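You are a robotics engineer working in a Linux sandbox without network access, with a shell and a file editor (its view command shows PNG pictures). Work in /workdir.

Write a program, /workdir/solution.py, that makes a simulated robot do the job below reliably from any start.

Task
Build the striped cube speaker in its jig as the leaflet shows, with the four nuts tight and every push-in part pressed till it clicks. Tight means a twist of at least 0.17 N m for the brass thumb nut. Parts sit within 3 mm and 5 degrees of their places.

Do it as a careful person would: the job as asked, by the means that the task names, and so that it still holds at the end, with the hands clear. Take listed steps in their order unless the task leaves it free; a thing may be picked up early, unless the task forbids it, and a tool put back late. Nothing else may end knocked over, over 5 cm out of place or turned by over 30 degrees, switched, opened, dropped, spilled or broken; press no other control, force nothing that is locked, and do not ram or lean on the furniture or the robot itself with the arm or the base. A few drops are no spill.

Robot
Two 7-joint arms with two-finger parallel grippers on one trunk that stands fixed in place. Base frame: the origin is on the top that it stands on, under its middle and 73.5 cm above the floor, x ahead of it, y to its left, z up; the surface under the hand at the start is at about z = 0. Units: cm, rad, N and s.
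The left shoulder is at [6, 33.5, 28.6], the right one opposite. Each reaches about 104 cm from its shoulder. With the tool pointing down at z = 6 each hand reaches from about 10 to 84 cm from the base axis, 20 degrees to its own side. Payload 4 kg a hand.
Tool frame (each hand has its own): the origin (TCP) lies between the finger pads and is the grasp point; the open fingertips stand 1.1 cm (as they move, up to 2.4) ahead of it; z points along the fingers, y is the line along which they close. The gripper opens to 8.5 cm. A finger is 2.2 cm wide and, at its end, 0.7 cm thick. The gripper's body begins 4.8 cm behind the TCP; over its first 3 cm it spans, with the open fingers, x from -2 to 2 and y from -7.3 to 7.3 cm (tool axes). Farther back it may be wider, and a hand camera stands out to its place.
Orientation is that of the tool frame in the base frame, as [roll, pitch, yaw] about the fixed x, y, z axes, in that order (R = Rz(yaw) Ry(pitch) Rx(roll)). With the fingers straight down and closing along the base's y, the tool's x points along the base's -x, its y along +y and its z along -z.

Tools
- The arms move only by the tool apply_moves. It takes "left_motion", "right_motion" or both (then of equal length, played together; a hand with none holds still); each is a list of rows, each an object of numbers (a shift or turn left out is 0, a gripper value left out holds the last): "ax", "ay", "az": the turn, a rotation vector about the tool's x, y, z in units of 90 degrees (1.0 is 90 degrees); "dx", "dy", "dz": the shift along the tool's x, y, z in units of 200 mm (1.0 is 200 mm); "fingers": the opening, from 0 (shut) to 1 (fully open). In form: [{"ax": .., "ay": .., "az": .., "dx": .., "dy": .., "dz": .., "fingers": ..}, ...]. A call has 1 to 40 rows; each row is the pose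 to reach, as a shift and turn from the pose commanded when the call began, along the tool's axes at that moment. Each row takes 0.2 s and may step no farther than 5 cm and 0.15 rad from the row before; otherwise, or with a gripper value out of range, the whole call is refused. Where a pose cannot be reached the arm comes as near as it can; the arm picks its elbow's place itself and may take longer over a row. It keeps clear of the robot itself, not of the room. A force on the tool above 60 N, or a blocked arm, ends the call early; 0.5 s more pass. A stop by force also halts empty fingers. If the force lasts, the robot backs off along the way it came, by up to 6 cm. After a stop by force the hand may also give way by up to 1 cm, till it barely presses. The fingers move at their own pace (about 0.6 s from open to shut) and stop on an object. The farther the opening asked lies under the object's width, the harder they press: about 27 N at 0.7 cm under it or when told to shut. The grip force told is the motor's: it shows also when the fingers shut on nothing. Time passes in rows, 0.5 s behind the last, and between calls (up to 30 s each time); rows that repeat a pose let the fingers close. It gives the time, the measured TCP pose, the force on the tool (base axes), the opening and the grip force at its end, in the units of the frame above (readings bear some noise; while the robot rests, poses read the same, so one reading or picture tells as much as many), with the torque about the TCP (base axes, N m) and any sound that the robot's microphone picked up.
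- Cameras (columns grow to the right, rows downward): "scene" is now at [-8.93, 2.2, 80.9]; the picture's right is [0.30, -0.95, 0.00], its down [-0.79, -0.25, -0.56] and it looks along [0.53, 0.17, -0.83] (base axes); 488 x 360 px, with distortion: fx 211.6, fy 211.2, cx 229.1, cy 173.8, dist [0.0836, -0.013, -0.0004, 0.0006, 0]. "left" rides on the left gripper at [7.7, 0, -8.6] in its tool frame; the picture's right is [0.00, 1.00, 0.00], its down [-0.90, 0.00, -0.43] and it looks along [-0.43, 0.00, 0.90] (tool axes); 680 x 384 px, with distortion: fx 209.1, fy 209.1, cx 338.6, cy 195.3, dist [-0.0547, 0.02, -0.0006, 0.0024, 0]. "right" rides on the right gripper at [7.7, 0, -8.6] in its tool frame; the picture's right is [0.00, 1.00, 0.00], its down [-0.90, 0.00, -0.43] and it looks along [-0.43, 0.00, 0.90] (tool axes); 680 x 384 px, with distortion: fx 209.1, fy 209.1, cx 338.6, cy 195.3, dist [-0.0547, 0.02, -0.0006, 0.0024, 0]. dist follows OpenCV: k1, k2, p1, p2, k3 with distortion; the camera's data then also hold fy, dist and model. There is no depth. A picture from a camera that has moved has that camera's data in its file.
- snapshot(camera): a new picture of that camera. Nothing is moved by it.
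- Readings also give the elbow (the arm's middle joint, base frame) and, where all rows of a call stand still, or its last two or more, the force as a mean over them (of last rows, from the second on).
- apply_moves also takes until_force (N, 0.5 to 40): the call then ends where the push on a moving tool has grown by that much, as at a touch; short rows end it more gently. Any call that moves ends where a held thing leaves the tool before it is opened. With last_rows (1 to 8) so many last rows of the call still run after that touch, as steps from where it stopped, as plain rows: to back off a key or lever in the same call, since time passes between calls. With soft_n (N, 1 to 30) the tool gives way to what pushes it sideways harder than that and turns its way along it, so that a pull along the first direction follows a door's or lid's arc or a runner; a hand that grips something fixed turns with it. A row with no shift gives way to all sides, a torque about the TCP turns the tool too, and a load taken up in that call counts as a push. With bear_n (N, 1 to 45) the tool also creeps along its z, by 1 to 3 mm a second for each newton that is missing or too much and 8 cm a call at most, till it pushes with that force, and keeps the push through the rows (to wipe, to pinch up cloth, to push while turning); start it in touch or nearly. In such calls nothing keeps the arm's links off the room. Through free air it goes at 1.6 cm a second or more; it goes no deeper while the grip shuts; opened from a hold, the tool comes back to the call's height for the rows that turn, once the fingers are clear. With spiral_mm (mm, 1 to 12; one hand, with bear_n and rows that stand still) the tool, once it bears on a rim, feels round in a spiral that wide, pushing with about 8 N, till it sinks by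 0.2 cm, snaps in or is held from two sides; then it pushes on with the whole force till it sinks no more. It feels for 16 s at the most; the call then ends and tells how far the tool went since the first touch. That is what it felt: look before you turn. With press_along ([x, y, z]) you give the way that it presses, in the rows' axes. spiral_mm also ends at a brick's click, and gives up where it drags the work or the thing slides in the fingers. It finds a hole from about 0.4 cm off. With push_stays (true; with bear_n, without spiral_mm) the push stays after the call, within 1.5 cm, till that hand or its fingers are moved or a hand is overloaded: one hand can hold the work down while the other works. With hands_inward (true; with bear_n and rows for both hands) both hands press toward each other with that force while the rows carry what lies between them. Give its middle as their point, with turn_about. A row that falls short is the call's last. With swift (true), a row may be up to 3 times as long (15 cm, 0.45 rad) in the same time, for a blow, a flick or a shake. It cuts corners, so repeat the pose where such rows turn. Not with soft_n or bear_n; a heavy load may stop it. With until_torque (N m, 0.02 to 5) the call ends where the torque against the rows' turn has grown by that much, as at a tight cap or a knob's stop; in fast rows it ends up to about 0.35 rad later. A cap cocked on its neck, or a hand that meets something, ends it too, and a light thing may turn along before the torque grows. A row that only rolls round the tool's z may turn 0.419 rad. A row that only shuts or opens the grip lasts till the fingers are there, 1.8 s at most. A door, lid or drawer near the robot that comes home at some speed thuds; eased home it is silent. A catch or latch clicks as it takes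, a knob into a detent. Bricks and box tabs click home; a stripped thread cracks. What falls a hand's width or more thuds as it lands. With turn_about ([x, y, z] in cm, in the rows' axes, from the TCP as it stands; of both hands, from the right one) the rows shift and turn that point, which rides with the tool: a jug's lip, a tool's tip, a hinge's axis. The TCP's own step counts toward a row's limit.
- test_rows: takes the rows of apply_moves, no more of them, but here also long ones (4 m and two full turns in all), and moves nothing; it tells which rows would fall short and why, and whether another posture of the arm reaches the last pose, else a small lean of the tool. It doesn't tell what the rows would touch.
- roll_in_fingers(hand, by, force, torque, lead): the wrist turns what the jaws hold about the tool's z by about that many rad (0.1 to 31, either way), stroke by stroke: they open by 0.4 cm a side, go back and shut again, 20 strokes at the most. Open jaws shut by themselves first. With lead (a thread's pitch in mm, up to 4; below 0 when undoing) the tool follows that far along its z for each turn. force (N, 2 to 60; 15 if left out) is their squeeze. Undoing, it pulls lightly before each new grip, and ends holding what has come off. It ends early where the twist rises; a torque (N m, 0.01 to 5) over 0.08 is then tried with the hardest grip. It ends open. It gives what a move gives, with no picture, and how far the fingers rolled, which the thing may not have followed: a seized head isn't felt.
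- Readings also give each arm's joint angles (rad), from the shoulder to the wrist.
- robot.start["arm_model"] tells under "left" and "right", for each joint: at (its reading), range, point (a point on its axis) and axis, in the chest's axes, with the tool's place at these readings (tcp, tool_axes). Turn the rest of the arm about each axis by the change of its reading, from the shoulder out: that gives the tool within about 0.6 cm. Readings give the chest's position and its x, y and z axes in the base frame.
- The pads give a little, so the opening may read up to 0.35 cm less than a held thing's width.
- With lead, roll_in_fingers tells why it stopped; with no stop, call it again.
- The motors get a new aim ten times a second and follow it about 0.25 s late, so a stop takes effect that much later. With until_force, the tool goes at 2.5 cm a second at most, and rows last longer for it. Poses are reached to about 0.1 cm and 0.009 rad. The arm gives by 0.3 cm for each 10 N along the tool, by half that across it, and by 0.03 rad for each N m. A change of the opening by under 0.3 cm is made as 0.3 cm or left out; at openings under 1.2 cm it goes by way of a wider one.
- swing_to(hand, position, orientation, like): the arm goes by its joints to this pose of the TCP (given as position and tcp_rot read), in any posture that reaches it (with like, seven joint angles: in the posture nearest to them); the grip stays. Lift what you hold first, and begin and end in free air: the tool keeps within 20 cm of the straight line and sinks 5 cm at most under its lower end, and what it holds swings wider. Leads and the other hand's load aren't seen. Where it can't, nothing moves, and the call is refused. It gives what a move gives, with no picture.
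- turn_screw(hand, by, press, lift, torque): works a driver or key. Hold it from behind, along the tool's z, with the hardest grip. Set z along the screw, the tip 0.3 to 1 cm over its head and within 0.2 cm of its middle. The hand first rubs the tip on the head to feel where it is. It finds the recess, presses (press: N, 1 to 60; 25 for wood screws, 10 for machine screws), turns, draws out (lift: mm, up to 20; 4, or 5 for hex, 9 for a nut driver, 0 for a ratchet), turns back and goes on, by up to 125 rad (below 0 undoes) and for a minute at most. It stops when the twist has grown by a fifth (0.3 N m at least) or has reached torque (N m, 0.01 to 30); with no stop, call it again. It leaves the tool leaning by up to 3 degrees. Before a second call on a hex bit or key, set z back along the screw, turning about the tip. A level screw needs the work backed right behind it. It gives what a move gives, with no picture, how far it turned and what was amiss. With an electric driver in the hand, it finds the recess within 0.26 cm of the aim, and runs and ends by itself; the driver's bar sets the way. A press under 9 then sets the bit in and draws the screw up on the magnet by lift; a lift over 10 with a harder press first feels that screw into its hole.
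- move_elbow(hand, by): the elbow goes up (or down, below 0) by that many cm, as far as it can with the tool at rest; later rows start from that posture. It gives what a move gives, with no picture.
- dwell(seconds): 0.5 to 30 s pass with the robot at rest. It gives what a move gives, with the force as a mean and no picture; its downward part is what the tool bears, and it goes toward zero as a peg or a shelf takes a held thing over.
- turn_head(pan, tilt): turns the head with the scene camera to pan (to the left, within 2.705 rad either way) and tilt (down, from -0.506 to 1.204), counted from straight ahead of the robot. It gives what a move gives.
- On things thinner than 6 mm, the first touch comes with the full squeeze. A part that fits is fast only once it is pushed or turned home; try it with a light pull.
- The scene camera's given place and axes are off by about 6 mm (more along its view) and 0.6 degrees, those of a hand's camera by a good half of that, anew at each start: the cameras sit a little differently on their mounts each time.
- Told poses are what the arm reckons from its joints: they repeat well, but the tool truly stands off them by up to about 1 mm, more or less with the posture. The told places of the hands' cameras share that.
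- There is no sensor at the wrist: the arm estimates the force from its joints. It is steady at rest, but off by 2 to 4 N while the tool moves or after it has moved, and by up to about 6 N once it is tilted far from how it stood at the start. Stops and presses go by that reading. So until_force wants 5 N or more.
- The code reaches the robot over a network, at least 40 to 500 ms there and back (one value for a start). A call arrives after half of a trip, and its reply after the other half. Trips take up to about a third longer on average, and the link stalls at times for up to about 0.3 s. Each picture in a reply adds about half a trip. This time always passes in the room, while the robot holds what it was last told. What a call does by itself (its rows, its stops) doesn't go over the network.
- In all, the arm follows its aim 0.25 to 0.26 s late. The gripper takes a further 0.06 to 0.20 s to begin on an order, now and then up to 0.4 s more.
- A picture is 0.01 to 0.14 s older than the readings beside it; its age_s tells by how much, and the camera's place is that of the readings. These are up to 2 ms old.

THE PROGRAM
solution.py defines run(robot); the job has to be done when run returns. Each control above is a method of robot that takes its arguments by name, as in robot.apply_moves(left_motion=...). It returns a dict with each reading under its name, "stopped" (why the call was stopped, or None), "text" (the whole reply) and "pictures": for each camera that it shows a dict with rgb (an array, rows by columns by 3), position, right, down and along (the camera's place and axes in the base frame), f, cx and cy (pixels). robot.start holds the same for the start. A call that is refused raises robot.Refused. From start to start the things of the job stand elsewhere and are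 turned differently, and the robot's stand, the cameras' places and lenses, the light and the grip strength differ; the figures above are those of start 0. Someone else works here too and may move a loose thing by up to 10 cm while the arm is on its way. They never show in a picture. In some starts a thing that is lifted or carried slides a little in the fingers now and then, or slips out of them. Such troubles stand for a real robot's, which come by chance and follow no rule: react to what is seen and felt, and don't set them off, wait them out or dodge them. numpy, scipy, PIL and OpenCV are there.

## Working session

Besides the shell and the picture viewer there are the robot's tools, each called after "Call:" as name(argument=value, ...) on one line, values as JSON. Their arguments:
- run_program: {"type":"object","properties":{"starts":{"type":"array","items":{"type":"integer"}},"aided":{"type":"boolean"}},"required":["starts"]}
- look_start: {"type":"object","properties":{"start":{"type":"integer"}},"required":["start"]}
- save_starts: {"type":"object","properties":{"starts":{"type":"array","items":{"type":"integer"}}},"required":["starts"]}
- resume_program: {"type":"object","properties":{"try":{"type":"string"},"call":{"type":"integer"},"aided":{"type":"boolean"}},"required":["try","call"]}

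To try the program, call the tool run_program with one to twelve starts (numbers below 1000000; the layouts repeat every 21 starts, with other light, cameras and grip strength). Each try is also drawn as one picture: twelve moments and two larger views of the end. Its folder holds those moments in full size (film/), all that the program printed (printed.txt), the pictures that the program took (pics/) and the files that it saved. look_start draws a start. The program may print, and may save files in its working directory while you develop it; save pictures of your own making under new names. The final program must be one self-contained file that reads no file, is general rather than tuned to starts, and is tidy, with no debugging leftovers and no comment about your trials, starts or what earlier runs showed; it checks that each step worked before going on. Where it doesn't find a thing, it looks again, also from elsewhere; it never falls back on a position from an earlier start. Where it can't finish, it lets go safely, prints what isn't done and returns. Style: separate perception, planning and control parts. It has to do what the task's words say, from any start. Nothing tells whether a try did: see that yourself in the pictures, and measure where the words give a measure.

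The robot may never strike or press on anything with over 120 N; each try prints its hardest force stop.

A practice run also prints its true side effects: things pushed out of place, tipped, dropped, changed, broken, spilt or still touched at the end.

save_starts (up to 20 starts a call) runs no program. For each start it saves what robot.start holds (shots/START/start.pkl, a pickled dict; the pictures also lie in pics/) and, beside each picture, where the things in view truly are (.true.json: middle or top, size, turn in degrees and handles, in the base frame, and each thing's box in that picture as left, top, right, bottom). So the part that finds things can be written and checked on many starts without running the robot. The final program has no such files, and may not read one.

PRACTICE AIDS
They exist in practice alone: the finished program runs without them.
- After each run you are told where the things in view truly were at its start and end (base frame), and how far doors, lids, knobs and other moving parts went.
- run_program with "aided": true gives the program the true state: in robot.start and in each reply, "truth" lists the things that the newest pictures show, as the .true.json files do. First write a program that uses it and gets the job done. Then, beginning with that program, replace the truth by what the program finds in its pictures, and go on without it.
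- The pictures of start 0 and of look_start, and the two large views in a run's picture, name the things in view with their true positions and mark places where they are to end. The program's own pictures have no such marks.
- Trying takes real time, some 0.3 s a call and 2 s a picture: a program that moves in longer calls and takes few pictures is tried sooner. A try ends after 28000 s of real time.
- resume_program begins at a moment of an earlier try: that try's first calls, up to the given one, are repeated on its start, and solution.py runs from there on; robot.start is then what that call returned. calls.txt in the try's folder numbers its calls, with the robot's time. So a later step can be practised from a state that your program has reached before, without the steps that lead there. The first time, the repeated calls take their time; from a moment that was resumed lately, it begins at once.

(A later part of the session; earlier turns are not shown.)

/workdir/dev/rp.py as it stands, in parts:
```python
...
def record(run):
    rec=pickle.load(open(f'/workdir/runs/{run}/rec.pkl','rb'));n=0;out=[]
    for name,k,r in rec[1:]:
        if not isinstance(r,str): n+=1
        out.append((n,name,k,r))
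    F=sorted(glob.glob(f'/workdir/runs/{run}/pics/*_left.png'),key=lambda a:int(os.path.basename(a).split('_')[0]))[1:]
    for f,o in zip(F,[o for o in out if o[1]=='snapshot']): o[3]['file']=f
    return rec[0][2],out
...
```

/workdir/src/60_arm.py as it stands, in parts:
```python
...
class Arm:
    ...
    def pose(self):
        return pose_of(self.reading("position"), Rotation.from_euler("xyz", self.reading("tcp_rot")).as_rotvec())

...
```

View /workdir/runs/015_start3/film.png

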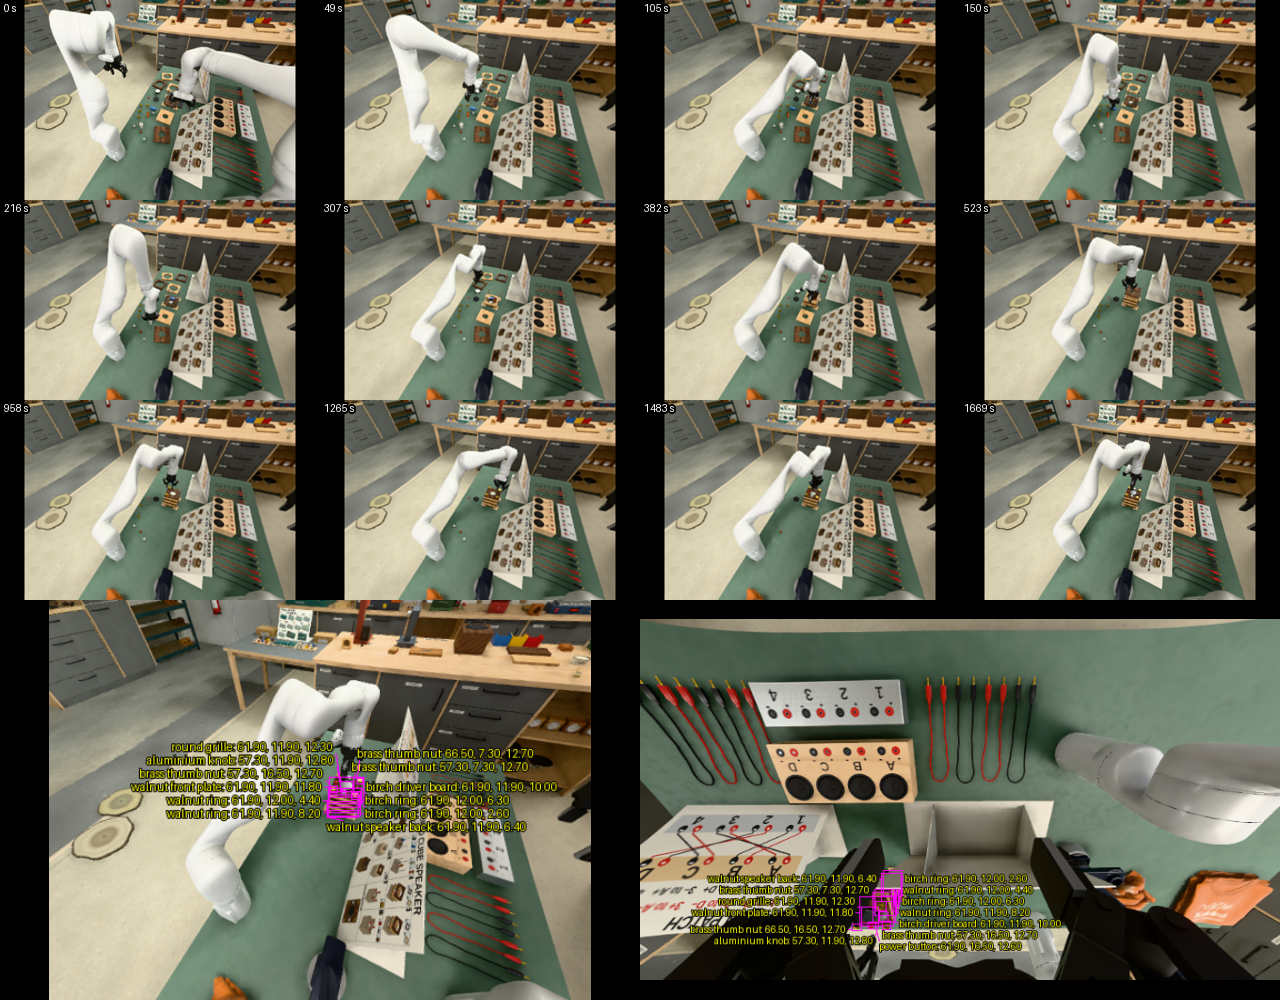

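```bash
cd /workdir && cat > dev/G.sh <<'E'
#!/bin/bash
# G.sh run pattern [from to]
grep -E '^ *[0-9]+ +[0-9]+ ' /workdir/runs/$1/log.txt | awk -v a=${3:-0} -v b=${4:-99999} '$1>=a && $1<=b' | grep -E -- "$2" | sed 's/, /,/g; s/TRUTH-est/T/; s/stopped in row//; s/(left hand)//; s/the force on the tool changed.*/FORCE/; s/left_mo=//; s/  */ /g; s/; the commanded pose.*//' | { if [ -z "$Q" ]; then sed 's/ q \[[^]]*\]//'; else cat; fi; } | cut -c1-${W:-170}
E
chmod +x dev/G.sh; Q=1 W=200 dev/G.sh 015_start3 '# roll|inspect thumb|lowered' 328 440; echo; dev/G.sh 015_start3 'take|lowered|bear |spiral|inspect|PRINT|gone|MOVED' 425
```

```text
 328 722 # roll_ by=31.0 force=15.0 torque=0.25 lead=1.0 [57.36,16.74,14.54] w 3.550 F [0.0,0.5,0.3] T 0.090 q [0.02,0.76,-0.52,1.38,0.41,1.12,1.65] the twist at the wrist rose to the torque asked for
 335 736 inspect thumb nut [-0.04,0.01,0.04] 0.024 agree 0.885 1.000 T [0.14,-0.13,-0.05] yaw 157.0 tilt 0
 349 754 lowered 0.973 4 : FORCE
 350 816 # roll_ by=31.0 force=15.0 torque=0.25 lead=1.0 [66.54,16.68,15.03] w 3.550 F [0.2,1.2,0.4] T 0.080 q [0.01,0.98,-0.66,0.96,0.54,1.35,2.77] 
 351 886 # roll_ by=31.0 force=15.0 torque=0.25 lead=1.0 [66.6,16.58,14.8] w 3.650 F [0.2,0.3,-0.5] T 0.010 q [0.02,0.98,-0.64,0.95,0.54,1.36,2.78] 
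 352 958 # roll_ by=31.0 force=15.0 torque=0.25 lead=1.0 [66.57,16.6,14.57] w 3.550 F [0.9,0.2,-1.0] T -0.070 q [0.3,0.9,0.1,0.97,-0.09,1.28,-0.41] the twist at the wrist rose to the torque asked for
 358 967 inspect thumb nut [0.1,-0.15,-0.02] 0.010 agree 0.929 0.500 T [0.08,-0.03,-0.1] yaw 177.0 tilt 0
 370 984 lowered 0.977 3 : FORCE
 371 1047 # roll_ by=31.0 force=15.0 torque=0.25 lead=1.0 [57.37,7.47,15.4] w 3.550 F [0.1,-0.3,0.0] T 0.060 q [0.07,0.89,-0.83,1.24,0.64,1.26,2.8] 
 372 1124 # roll_ by=31.0 force=15.0 torque=0.25 lead=1.0 [57.33,7.51,15.16] w 3.550 F [-0.4,-0.2,-0.9] T -0.010 q [0.19,0.81,-0.53,1.26,0.41,1.16,1.65] 
 373 1169 # roll_ by=31.0 force=15.0 torque=0.25 lead=1.0 [57.29,7.51,14.98] w 3.650 F [-0.1,-0.5,0.2] T -0.130 q [0.25,0.78,-0.4,1.26,0.3,1.14,1.17] the twist at the wrist rose to the torque asked fo
 380 1182 inspect thumb nut [0.03,0.06,0.2] 0.028 agree 0.842 0.994 T [0.02,-0.18,-0.22] yaw -180.0 tilt 0
 393 1201 lowered 0.775 4 : FORCE
 394 1264 # roll_ by=31.0 force=15.0 torque=0.25 lead=1.0 [66.55,7.45,15.14] w 3.600 F [0.6,0.2,0.3] T 0.080 q [0.22,1.03,-0.56,0.78,0.47,1.42,2.73] 
 395 1336 # roll_ by=31.0 force=15.0 torque=0.25 lead=1.0 [66.59,7.35,14.87] w 3.600 F [-0.6,-0.9,-0.4] T 0.100 q [0.23,1.04,-0.55,0.77,0.47,1.43,2.73] 
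 396 1362 # roll_ by=31.0 force=15.0 torque=0.25 lead=1.0 [66.53,7.41,14.82] w 3.650 F [-0.9,0.7,-0.5] T -0.020 q [0.33,0.99,-0.21,0.78,0.17,1.38,0.98] the twist at the wrist rose to the torque asked 
 402 1374 inspect thumb nut [0.07,0.02,0.11] 0.019 agree 0.964 0.736 T [0.13,-0.05,-0.13] yaw 53.0 tilt 0
 414 1390 lowered 0.132 4 : FORCE

 426 1409 take knob off [0.06,0.03,-0.15] agree 1.000 w 1.990 
 437 1423 take knob off [0.07,0.03,-0.23] agree 1.000 w 1.990 
 443 1431 lowered 0.768 3 : FORCE
 444 1435 # apply 5 bear_n=20 spiral_=3 [57.33,12.09,14.69] w 1.990 F [-0.1,0.0,-0.5] T 0.000 snap 5 : it sank and bears again,or is held from two sides
 444 1435 spiral -0.092 5 : it sank and bears again,or is held from two sides
 450 1446 inspect knob [0.06,0.05,0.15] 0.018 agree 1.000 1.000 
 457 1458 take knob off [0.08,0.02,-0.21] agree 1.000 w 1.990 
 468 1473 take knob off [0.14,0.05,-0.2] agree 1.000 w 1.990 
 475 1483 lowered 0.276 4 : FORCE
 476 1485 bear 12 0.246 None ['','']
 477 1487 bear 20 -0.174 None ['','','snap']
 483 1498 inspect knob [0.05,-0.02,0.12] 0.038 agree 1.000 1.000 
 489 1507 take tweeter off [0.17,0.03,-0.11] agree 1.000 w 1.870 T [0.2,0.05,0.0] yaw -168.0 tilt 0
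 491 1510 MOVED copper dome tweeter [32.0,21.4,1.6] [7.8,-4.0,0.7] tilt 0
 500 1521 take tweeter off [0.1,0.04,-0.16] agree 0.667 w 1.870 T [0.13,-0.0,0.0] yaw -168.0 tilt 0
 507 1529 PRINT tweeter: the tweeter doesn't sit in the fingers as it should
 509 1535 MOVED copper dome tweeter [31.9,21.2,1.4] [-0.1,-0.2,-0.2] tilt 0
 518 1544 take tweeter off [0.1,0.03,-0.19] agree 0.731 w 1.870 T [0.14,0.05,0.0] yaw -168.0 tilt 0
 525 1552 PRINT tweeter: the tweeter doesn't sit in the fingers as it should
 527 1558 MOVED copper dome tweeter [31.8,21.4,1.8] [-0.2,0.0,0.2] tilt 1
 536 1568 take tweeter off [0.12,0.03,-0.18] agree 0.731 w 1.870 T [0.13,-0.01,0.0] yaw -169.0 tilt 0
 543 1577 PRINT tweeter: the tweeter doesn't sit in the fingers as it should
 545 1582 MOVED copper dome tweeter [31.8,21.2,1.7] [0.0,-0.2,-0.1] tilt 0
 554 1592 take tweeter off [0.11,0.02,-0.15] agree 0.704 w 1.870 T [0.22,-0.03,0.0] yaw -169.0 tilt 0
 563 1603 lowered 0.525 4 : FORCE
 564 1619 # apply 5 bear_n=20 spiral_=3 [61.96,7.54,14.85] w 1.870 F [-0.1,0.5,-1.0] T -0.100 snap 5 : it sank and bears again,or is held from two sides
 564 1619 spiral 0.384 5 : it sank and bears again,or is held from two sides
 570 1628 inspect tweeter [0.03,-0.19,0.22] 0.223 agree 0.710 0.837 T [0.01,-0.0,-0.02] yaw 176.0 tilt 0
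 577 1638 take grille off [0.11,-0.02,-0.13] agree 0.781 w 5.710 
 583 1646 lowered 0.403 3 : FORCE
 584 1658 # apply 5 bear_n=20 spiral_=3 [61.85,11.99,14.2] w 5.710 F [0.1,1.7,-0.6] T 0.070 snap 5 : it sank and bears again,or is held from two sides
 584 1658 spiral 0.216 5 : it sank and bears again,or is held from two sides
 590 1669 inspect grille [-0.12,-0.02,0.11] 0.036 agree 0.920 0.926 
```

```bash
cd /workdir; dev/G.sh 015_start3 'PRINT|gone|MOVED' 0 425; dev/G.sh 015_start3 'hold' 40 60;  dev/G.sh 015_start3 'hold' 500 510; dev/G.sh 015_start3 'take|lowered|bear |spiral' 403 425; echo; dev/G.sh 015_start0 'PRINT|gone|MOVED|nudged'; echo; dev/G.sh 015_start1 'PRINT|gone|MOVED|nudged|spiral |bear '
```

```text
 63 136 PRINT battery: the battery doesn't sit in the fingers as it should
 65 141 MOVED battery pack [47.4,24.8,1.8] [-0.1,0.0,0.7] tilt 0
 93 184 MOVED felt damper [26.1,22.3,2.0] [-2.3,-4.5,0.0] tilt 0
 94 184 gone [('felt damper',[28.3,26.9])] 0.375 0.002
 94 184 PRINT felt damper: the felt damper isn't where it was
 95 186 MOVED felt damper [24.5,19.2,2.0] [-1.6,-3.1,0.0] tilt 0
 107 206 MOVED felt damper [34.0,21.5,2.9] [5.6,-5.3,0.9] tilt 0
 145 260 MOVED battery pack [64.7,12.0,2.1] [0.1,0.0,-0.1] tilt 0
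 145 260 MOVED amplifier module [59.5,12.0,2.1] [0.1,0.0,-0.1] tilt 0
 165 291 MOVED amplifier module [59.5,12.0,2.3] [0.1,0.0,0.1] tilt 3
 199 352 MOVED birch ring [82.1,27.6,1.8] [2.3,12.8,-0.7] tilt 1
 234 410 MOVED walnut ring [82.1,23.2,1.7] [1.6,-6.9,0.7] tilt 0
 326 612 MOVED battery pack [64.6,12.1,2.1] [0.0,0.1,-0.1] tilt 0
 326 612 MOVED amplifier module [59.3,12.1,2.2] [-0.1,0.1,0.0] tilt 0
 327 682 MOVED battery pack [64.5,12.0,2.1] [-0.1,-0.1,0.0] tilt 0
 40 100 hold moved [0.0,-0.0,-0.01] [-0.03,-0.0,-0.31] agree 0.913 T [0.11,0.03,-0.02] yaw 180.0 tilt 0
 59 133 hold moved [0.01,-0.03,-0.0] [0.01,0.0,0.17] agree 0.722 T [0.15,0.09,0.02] yaw 179.0 tilt 0
 503 1526 hold moved [-0.0,0.0,-0.0] [0.01,0.01,0.0] agree 0.815 T [0.15,0.02,-0.07] yaw 177.0 tilt 0
 505 1528 hold moved [0.19,0.13,0.01] [0.01,-0.02,0.0] agree 0.519 T [-0.09,-0.17,-0.04] yaw 176.0 tilt 0
 507 1529 hold moved [-0.05,0.01,0.0] [-0.01,0.01,-0.0] agree 0.407 T [-0.04,-0.09,-0.06] yaw 176.0 tilt 0
 408 1382 take button off [0.18,0.04,-0.21] agree 0.700 w 1.610 
 414 1390 lowered 0.132 4 : FORCE

 70 148 MOVED amplifier module [54.5,12.0,2.1] [0.1,0.0,-0.1] tilt 0
 133 252 MOVED birch ring [76.2,15.6,1.0] [-1.4,6.7,0.0] tilt 0
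 134 254 MOVED birch ring [76.0,16.3,1.0] [-0.2,0.7,0.0] tilt 0
 134 254 PRINT birch ring: the fingers met something on the way to the birch ring
 137 256 gone [('birch ring',[77.7,9.0])] 0.206 0.328
 137 256 PRINT birch ring: the birch ring isn't where it was
 189 355 MOVED birch ring [82.0,29.0,2.0] [-13.4,0.0,1.0] tilt 0
 221 413 MOVED walnut ring [80.0,15.6,2.0] [7.5,-14.7,-0.4] tilt 1
 319 750 MOVED amplifier module [54.4,12.1,2.1] [0.0,0.1,-0.1] tilt 0
 329 760 gone [('thumb nut',[45.5,33.6])] 0.000 0.000
 329 760 PRINT thumb nut: the thumb nut isn't where it was
 334 765 gone [('thumb nut',[34.0,33.1])] 0.000 0.000
 334 765 PRINT thumb nut: the thumb nut isn't where it was
 339 770 gone [('thumb nut',[30.7,28.3])] 0.000 0.000
 339 770 PRINT thumb nut: the thumb nut isn't where it was
 345 774 PRINT thumb nut: no way to grip the thumb nut was found
 345 774 PRINT not done: thumb nut

 42 100 bear 12 0.087 None ['','']
 43 102 bear 20 -0.013 None ['','','snap']
 63 132 bear 12 0.104 None ['','']
 64 134 bear 20 0.084 None ['','','']
 65 136 bear 30 -0.006 None ['','','','snap']
 80 161 PRINT felt damper: a move was 1 : the held thing left the tool
 81 162 PRINT felt damper: a move was 3 : the held thing left the tool
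 128 229 spiral -0.094 5 : it sank and bears again,or is held from two sides
 184 316 MOVED birch ring [82.1,27.6,2.0] [-10.0,0.7,1.0] tilt 0
 216 368 MOVED walnut ring [79.9,15.6,2.0] [3.5,-14.0,-0.5] tilt 0
 317 567 MOVED battery pack [59.5,11.9,2.1] [-0.1,-0.1,-0.1] tilt 0
 317 567 MOVED amplifier module [54.3,11.9,2.1] [-0.1,-0.1,-0.1] tilt 0
 379 1122 MOVED brass thumb nut [34.1,27.5,1.7] [-5.2,-4.1,-0.5] tilt 1
 396 1273 MOVED amplifier module [54.5,12.0,2.1] [0.1,0.0,-0.1] tilt 0
 418 1326 bear 12 -0.087 None ['','snap']
 449 1370 bear 12 -0.019 None ['','']
 450 1372 bear 20 -0.249 None ['','','']
 451 1373 bear 30 -0.689 None ['','','','']
 481 1416 bear 12 0.090 None ['','']
 482 1417 bear 20 -0.260 None ['','','snap']
 496 1439 MOVED copper dome tweeter [36.1,33.6,1.9] [7.4,-0.6,-0.5] tilt 1
 514 1460 bear 12 0.299 None ['','']
 515 1461 bear 20 0.190 None ['','','snap']
 538 1493 bear 12 0.129 None ['','']
 539 1495 bear 20 0.119 None ['','','']
 540 1497 bear 30 -0.290 None ['','','','snap']
```

```bash
cd /workdir && dev/G.sh 015_start3 '.' 40 50; echo ...; dev/G.sh 015_start3 '.' 59 63; echo ...;  dev/G.sh 015_start3 '.' 158 167; echo; Q=1 dev/G.sh 015_start0 '.' 318 330
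```

```text
 40 100 hold moved [0.0,-0.0,-0.01] [-0.03,-0.0,-0.31] agree 0.913 T [0.11,0.03,-0.02] yaw 180.0 tilt 0
 40 100 misfit 0.052 0.020 0.004
 41 102 # apply 4 until_f=6.0 [59.33,12.02,4.61] w 1.990 F [0.1,0.4,1.3] T 0.010 4 : FORCE
 41 102 lowered 0.333 4 : FORCE
 42 103 # apply 5 bear_n=12 [59.39,11.99,4.58] w 1.990 F [-3.4,1.0,12.5] T 0.070 
 42 103 bear 12 0.302 None ['','']
 43 105 # apply 5 bear_n=20 [59.36,11.99,4.48] w 1.990 F [-5.7,1.7,19.4] T 0.110 snap 
 43 105 bear 20 0.202 None ['','','snap']
 44 107 # apply 1 [59.34,11.99,4.46] w 2.470 F [0.2,0.4,1.2] T 0.050 
 45 108 # apply 4 [59.32,12.07,6.23] w 2.470 F [0.4,1.3,0.3] T 0.100 
 46 113 # apply 21 [58.96,12.11,18.56] w 2.470 F [0.7,-0.7,0.5] T 0.040 
 47 114 # apply 3 [58.95,12.05,18.49] w 2.470 F [0.5,-0.6,0.5] T 0.050 
 49 119 # apply 20 [61.87,13.06,18.43] w 2.470 F [-0.2,1.2,0.0] T -0.130 
 50 119 inspect amplifier [-0.2,-0.04,0.14] 0.098 agree 0.898 0.988 T [0.21,-0.08,-0.14] yaw 180.0 tilt 0
...
 59 133 hold moved [0.01,-0.03,-0.0] [0.01,0.0,0.17] agree 0.722 T [0.15,0.09,0.02] yaw 179.0 tilt 0
 59 133 misfit 0.068 0.578 0.003
 60 134 # apply 2 [64.58,12.15,5.55] w 1.800 F [0.6,0.4,0.2] T 0.190 
 61 134 hold moved [0.01,0.0,0.0] [-0.0,0.0,0.46] agree 0.722 T [0.1,-0.01,-0.01] yaw 179.0 tilt 0
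 61 134 misfit 0.066 0.009 0.003
 62 136 # apply 2 [64.56,12.11,5.5] w 1.800 F [0.8,0.6,-0.3] T 0.130 
 63 136 hold moved [-0.02,0.1,0.0] [-0.1,-0.0,-0.33] agree 0.412 T [0.15,-0.04,0.05] yaw 179.0 tilt 0
 63 136 PRINT battery: the battery doesn't sit in the fingers as it should
...
 158 279 # apply 3 [74.39,15.07,4.62] w 1.270 F [0.0,-0.8,-1.9] T 0.000 
 159 282 # apply 13 [56.47,12.11,16.92] w 1.270 F [0.1,0.0,-1.2] T 0.090 
 160 282 hold moved [-0.05,0.02,0.05] [0.34,0.06,-0.1] agree 0.974 T [0.11,-0.0,-0.08] yaw -180.0 tilt 0
 160 282 misfit 0.142 0.622 0.005
 161 284 # apply 2 [56.6,12.13,16.28] w 1.270 F [-0.8,0.6,0.3] T 0.000 
 162 284 hold moved [0.0,-0.0,-0.01] [0.06,0.05,-0.02] agree 0.991 T [0.11,-0.05,-0.07] yaw -180.0 tilt 0
 162 284 misfit 0.052 -0.083 0.004
 163 289 # apply 21 until_f=6.0 [56.62,12.1,6.85] w 1.270 F [-1.6,1.0,-0.4] T 0.060 
 164 290 # apply 4 until_f=6.0 [56.66,12.08,5.06] w 1.270 F [-0.3,0.8,-0.7] T 0.100 
 164 290 lowered 0.014 None
 165 291 MOVED amplifier module [59.5,12.0,2.3] [0.1,0.0,0.1] tilt 3
 165 291 # apply 1 [56.6,12.06,5.15] w 1.800 F [-2.3,1.0,2.7] T 0.030 pop 
 166 293 # apply 4 [56.72,12.14,7.55] w 1.850 F [0.1,0.4,0.0] T 0.030 
 167 298 # apply 21 [58.86,12.13,18.53] w 1.850 F [-1.0,0.4,-0.4] T 0.060 

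 318 695 # roll_ by=31.0 force=15.0 torque=0.25 lead=1.0 [52.4,16.61,15.43] w 3.550 F [-0.6,-0.2,-1.1] T -0.100 q [-0.2,0.79,-0.96,1.56,0.7,1.17,2.92] 
 318 695 roll 0.566 None : 8.52
 319 750 MOVED amplifier module [54.4,12.1,2.1] [0.0,0.1,-0.1] tilt 0
 319 750 # roll_ by=31.0 force=15.0 torque=0.25 lead=1.0 [52.39,16.6,15.27] w 3.550 F [-0.3,-0.4,-1.8] T -0.210 q [-0.18,0.78,-0.93,1.57,0.68,1.14,2.79] it turns too hard
 319 750 roll 0.406 it turns too hard,or the strokes slip,at about 0.23 N m 0.066,1.552,0.002,1.646,-1.499]
 320 751 # apply 1 [52.39,16.6,15.27] w 4.050 F [0.0,-0.3,-1.7] T -0.220 q [-0.18,0.78,-0.93,1.57,0.68,1.14,2.79] 
 321 752 # apply 4 [52.41,16.6,17.24] w 4.050 F [0.6,-0.4,-2.1] T -0.110 q [-0.19,0.75,-0.95,1.54,0.66,1.18,2.81] 
 322 756 # apply 21 [52.84,15.36,19.85] w 4.050 F [0.0,0.3,0.0] T -0.080 q [-0.19,1.41,-2.04,1.46,1.46,2.05,3.06] 
 323 756 # apply 10 [52.7,15.33,19.83] w 4.050 F [1.1,0.6,-0.4] T -0.030 q [-0.18,1.41,-2.03,1.46,1.45,2.05,3.06] 
 325 758 # apply 6 [52.79,15.23,19.85] w 4.050 F [0.7,0.6,-0.6] T -0.060 q [-0.19,1.41,-2.04,1.48,1.46,2.04,3.06] 
 326 758 inspect thumb nut [-0.06,0.17,0.12] 0.001 agree 0.920 0.800 T [0.02,-0.06,-0.12] yaw -76.0 tilt 0
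 327 759 # apply 21 [52.5,15.44,19.79] w 3.640 F [0.5,-0.2,-0.8] T -0.160 q [-0.2,1.41,-2.04,1.48,1.45,2.04,3.06] 
 328 760 # move_ by=15.0 [52.5,15.43,19.79] w 3.640 F [0.6,-0.2,-1.0] T -0.160 q [-0.19,1.41,-2.04,1.48,1.45,2.04,3.06] 
 329 760 gone [('thumb nut',[45.5,33.6])] 0.000 0.000
 329 760 PRINT thumb nut: the thumb nut isn't where it was
 330 762 # apply 2 [52.5,15.43,19.79] w 3.640 F [0.5,0.0,-0.8] T -0.160 q [-0.19,1.41,-2.04,1.48,1.45,2.04,3.06] 
```

```bash
cd /workdir && dev/G.sh 015_start1 '.' 76 100; cd dev; python - <<'E'
import rp
s,rec=rp.record('015_start1')
for n,name,k,r in rec:
    if 77<=n<=95 and isinstance(r,dict) and r.get('truth'): print(n,name[:5],[(t['centre'],t['tilt']) for t in r['truth'] if 'felt' in t['name']],r.get('left_grasp_force'))
E
```

```text
 76 157 # apply 2 [26.13,23.51,9.09] w 4.000 F [0.0,-0.9,2.2] T -0.030 
 77 160 # apply 10 until_f=6.0 [25.74,23.47,4.61] w 4.000 F [-0.8,0.3,1.2] T -0.070 
 78 161 # apply 1 [25.73,23.47,4.64] w 2.160 F [-0.7,0.2,1.7] T -0.080 
 79 161 take felt damper off [-0.11,-0.09,0.05] agree 0.652 w 2.160 T [0.03,-0.04,-0.0] yaw 160.0 tilt 0
 80 161 # apply 3 [25.72,23.46,5.16] w 2.520 F [0.0,0.9,0.7] T -0.180 1 : the held thing left the tool
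 80 161 PRINT felt damper: a move was 1 : the held thing left the tool
 81 162 # apply 3 [25.71,23.52,6.71] w 2.330 F [-0.3,0.4,0.5] T -0.050 3 : the held thing left the tool
 81 162 PRINT felt damper: a move was 3 : the held thing left the tool
 82 164 # apply 3 [25.64,23.53,8.22] w 2.330 F [-0.3,1.8,-0.1] T 0.000 
 83 165 # apply 3 [25.87,23.37,5.82] w 2.350 F [-2.1,-0.8,7.5] T 0.100 
 84 166 # apply 3 until_f=6.0 [25.85,23.34,5.83] w 2.350 F [-2.1,-1.7,4.7] T -0.030 2 : FORCE
 85 167 # apply 1 [25.82,23.34,5.84] w 3.960 F [-2.1,-0.9,0.9] T -0.020 
 86 169 # apply 5 [26.22,23.35,8.78] w 3.960 F [0.4,-1.6,0.1] T -0.210 
 87 170 # apply 3 [26.36,23.45,11.12] w 3.960 F [0.1,-1.3,0.2] T -0.150 
 89 171 # apply 2 [25.95,23.48,9.04] w 3.960 F [0.8,0.6,1.6] T 0.110 
 90 174 # apply 10 until_f=6.0 [25.59,23.36,4.64] w 3.960 F [0.7,0.7,2.5] T -0.050 
 91 175 # apply 1 [25.58,23.37,4.66] w 2.440 F [0.7,0.9,2.9] T -0.060 
 92 175 take felt damper off [-0.07,0.02,0.04] agree 0.708 w 2.440 T [-0.0,0.06,-0.0] yaw 157.0 tilt 1
 93 177 # apply 3 [25.6,23.41,6.11] w 2.440 F [0.1,1.2,0.5] T -0.090 
 94 179 # apply 9 [34.22,27.53,5.66] w 2.440 F [0.0,0.8,0.6] T -0.010 
 95 180 # apply 3 until_f=6.0 [34.3,27.49,4.63] w 2.440 F [1.5,0.0,3.6] T -0.080 
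 96 181 # apply 1 [34.29,27.48,4.51] w 4.000 F [1.1,1.2,0.6] T -0.020 
 97 183 # apply 5 [34.57,27.51,7.55] w 4.000 F [0.9,-0.7,1.1] T -0.160 
 98 185 # apply 9 [34.07,27.42,11.15] w 4.000 F [0.3,-0.1,1.9] T -0.080 
 100 186 # apply 2 [34.11,27.43,9.09] w 4.000 F [-0.4,1.3,2.0] T -0.020 
77 apply [([25.5, 23.5, 2.0], 0)] 0.1
78 apply [([25.5, 23.5, 2.0], 0)] 25.3
79 snaps [([25.5, 23.5, 2.0], 0)] None
80 apply [([25.6, 23.5, 2.3], 0)] 8.4
81 apply [([25.4, 23.5, 2.0], 0)] 0.1
82 apply [([25.4, 23.5, 2.0], 0)] 0.1
83 apply [([25.4, 23.5, 1.7], 1)] 0.0
84 apply [([25.4, 23.5, 1.7], 1)] 1.3
85 apply [([25.4, 23.5, 2.0], 0)] 0.2
86 apply [([25.4, 23.5, 2.0], 0)] 0.0
87 apply [([25.4, 23.5, 2.0], 0)] 0.0
88 snaps [([25.4, 23.5, 2.0], 0)] None
89 apply [([25.4, 23.5, 2.0], 0)] 0.1
90 apply [([25.4, 23.5, 2.0], 0)] 0.1
91 apply [([25.4, 23.4, 2.0], 1)] 4.1
92 snaps [([25.4, 23.4, 2.0], 1)] None
93 apply [([25.4, 23.4, 3.5], 1)] 4.0
94 apply [([34.1, 27.5, 3.0], 1)] 3.7
95 apply [([34.1, 27.5, 2.0], 0)] 4.7
```

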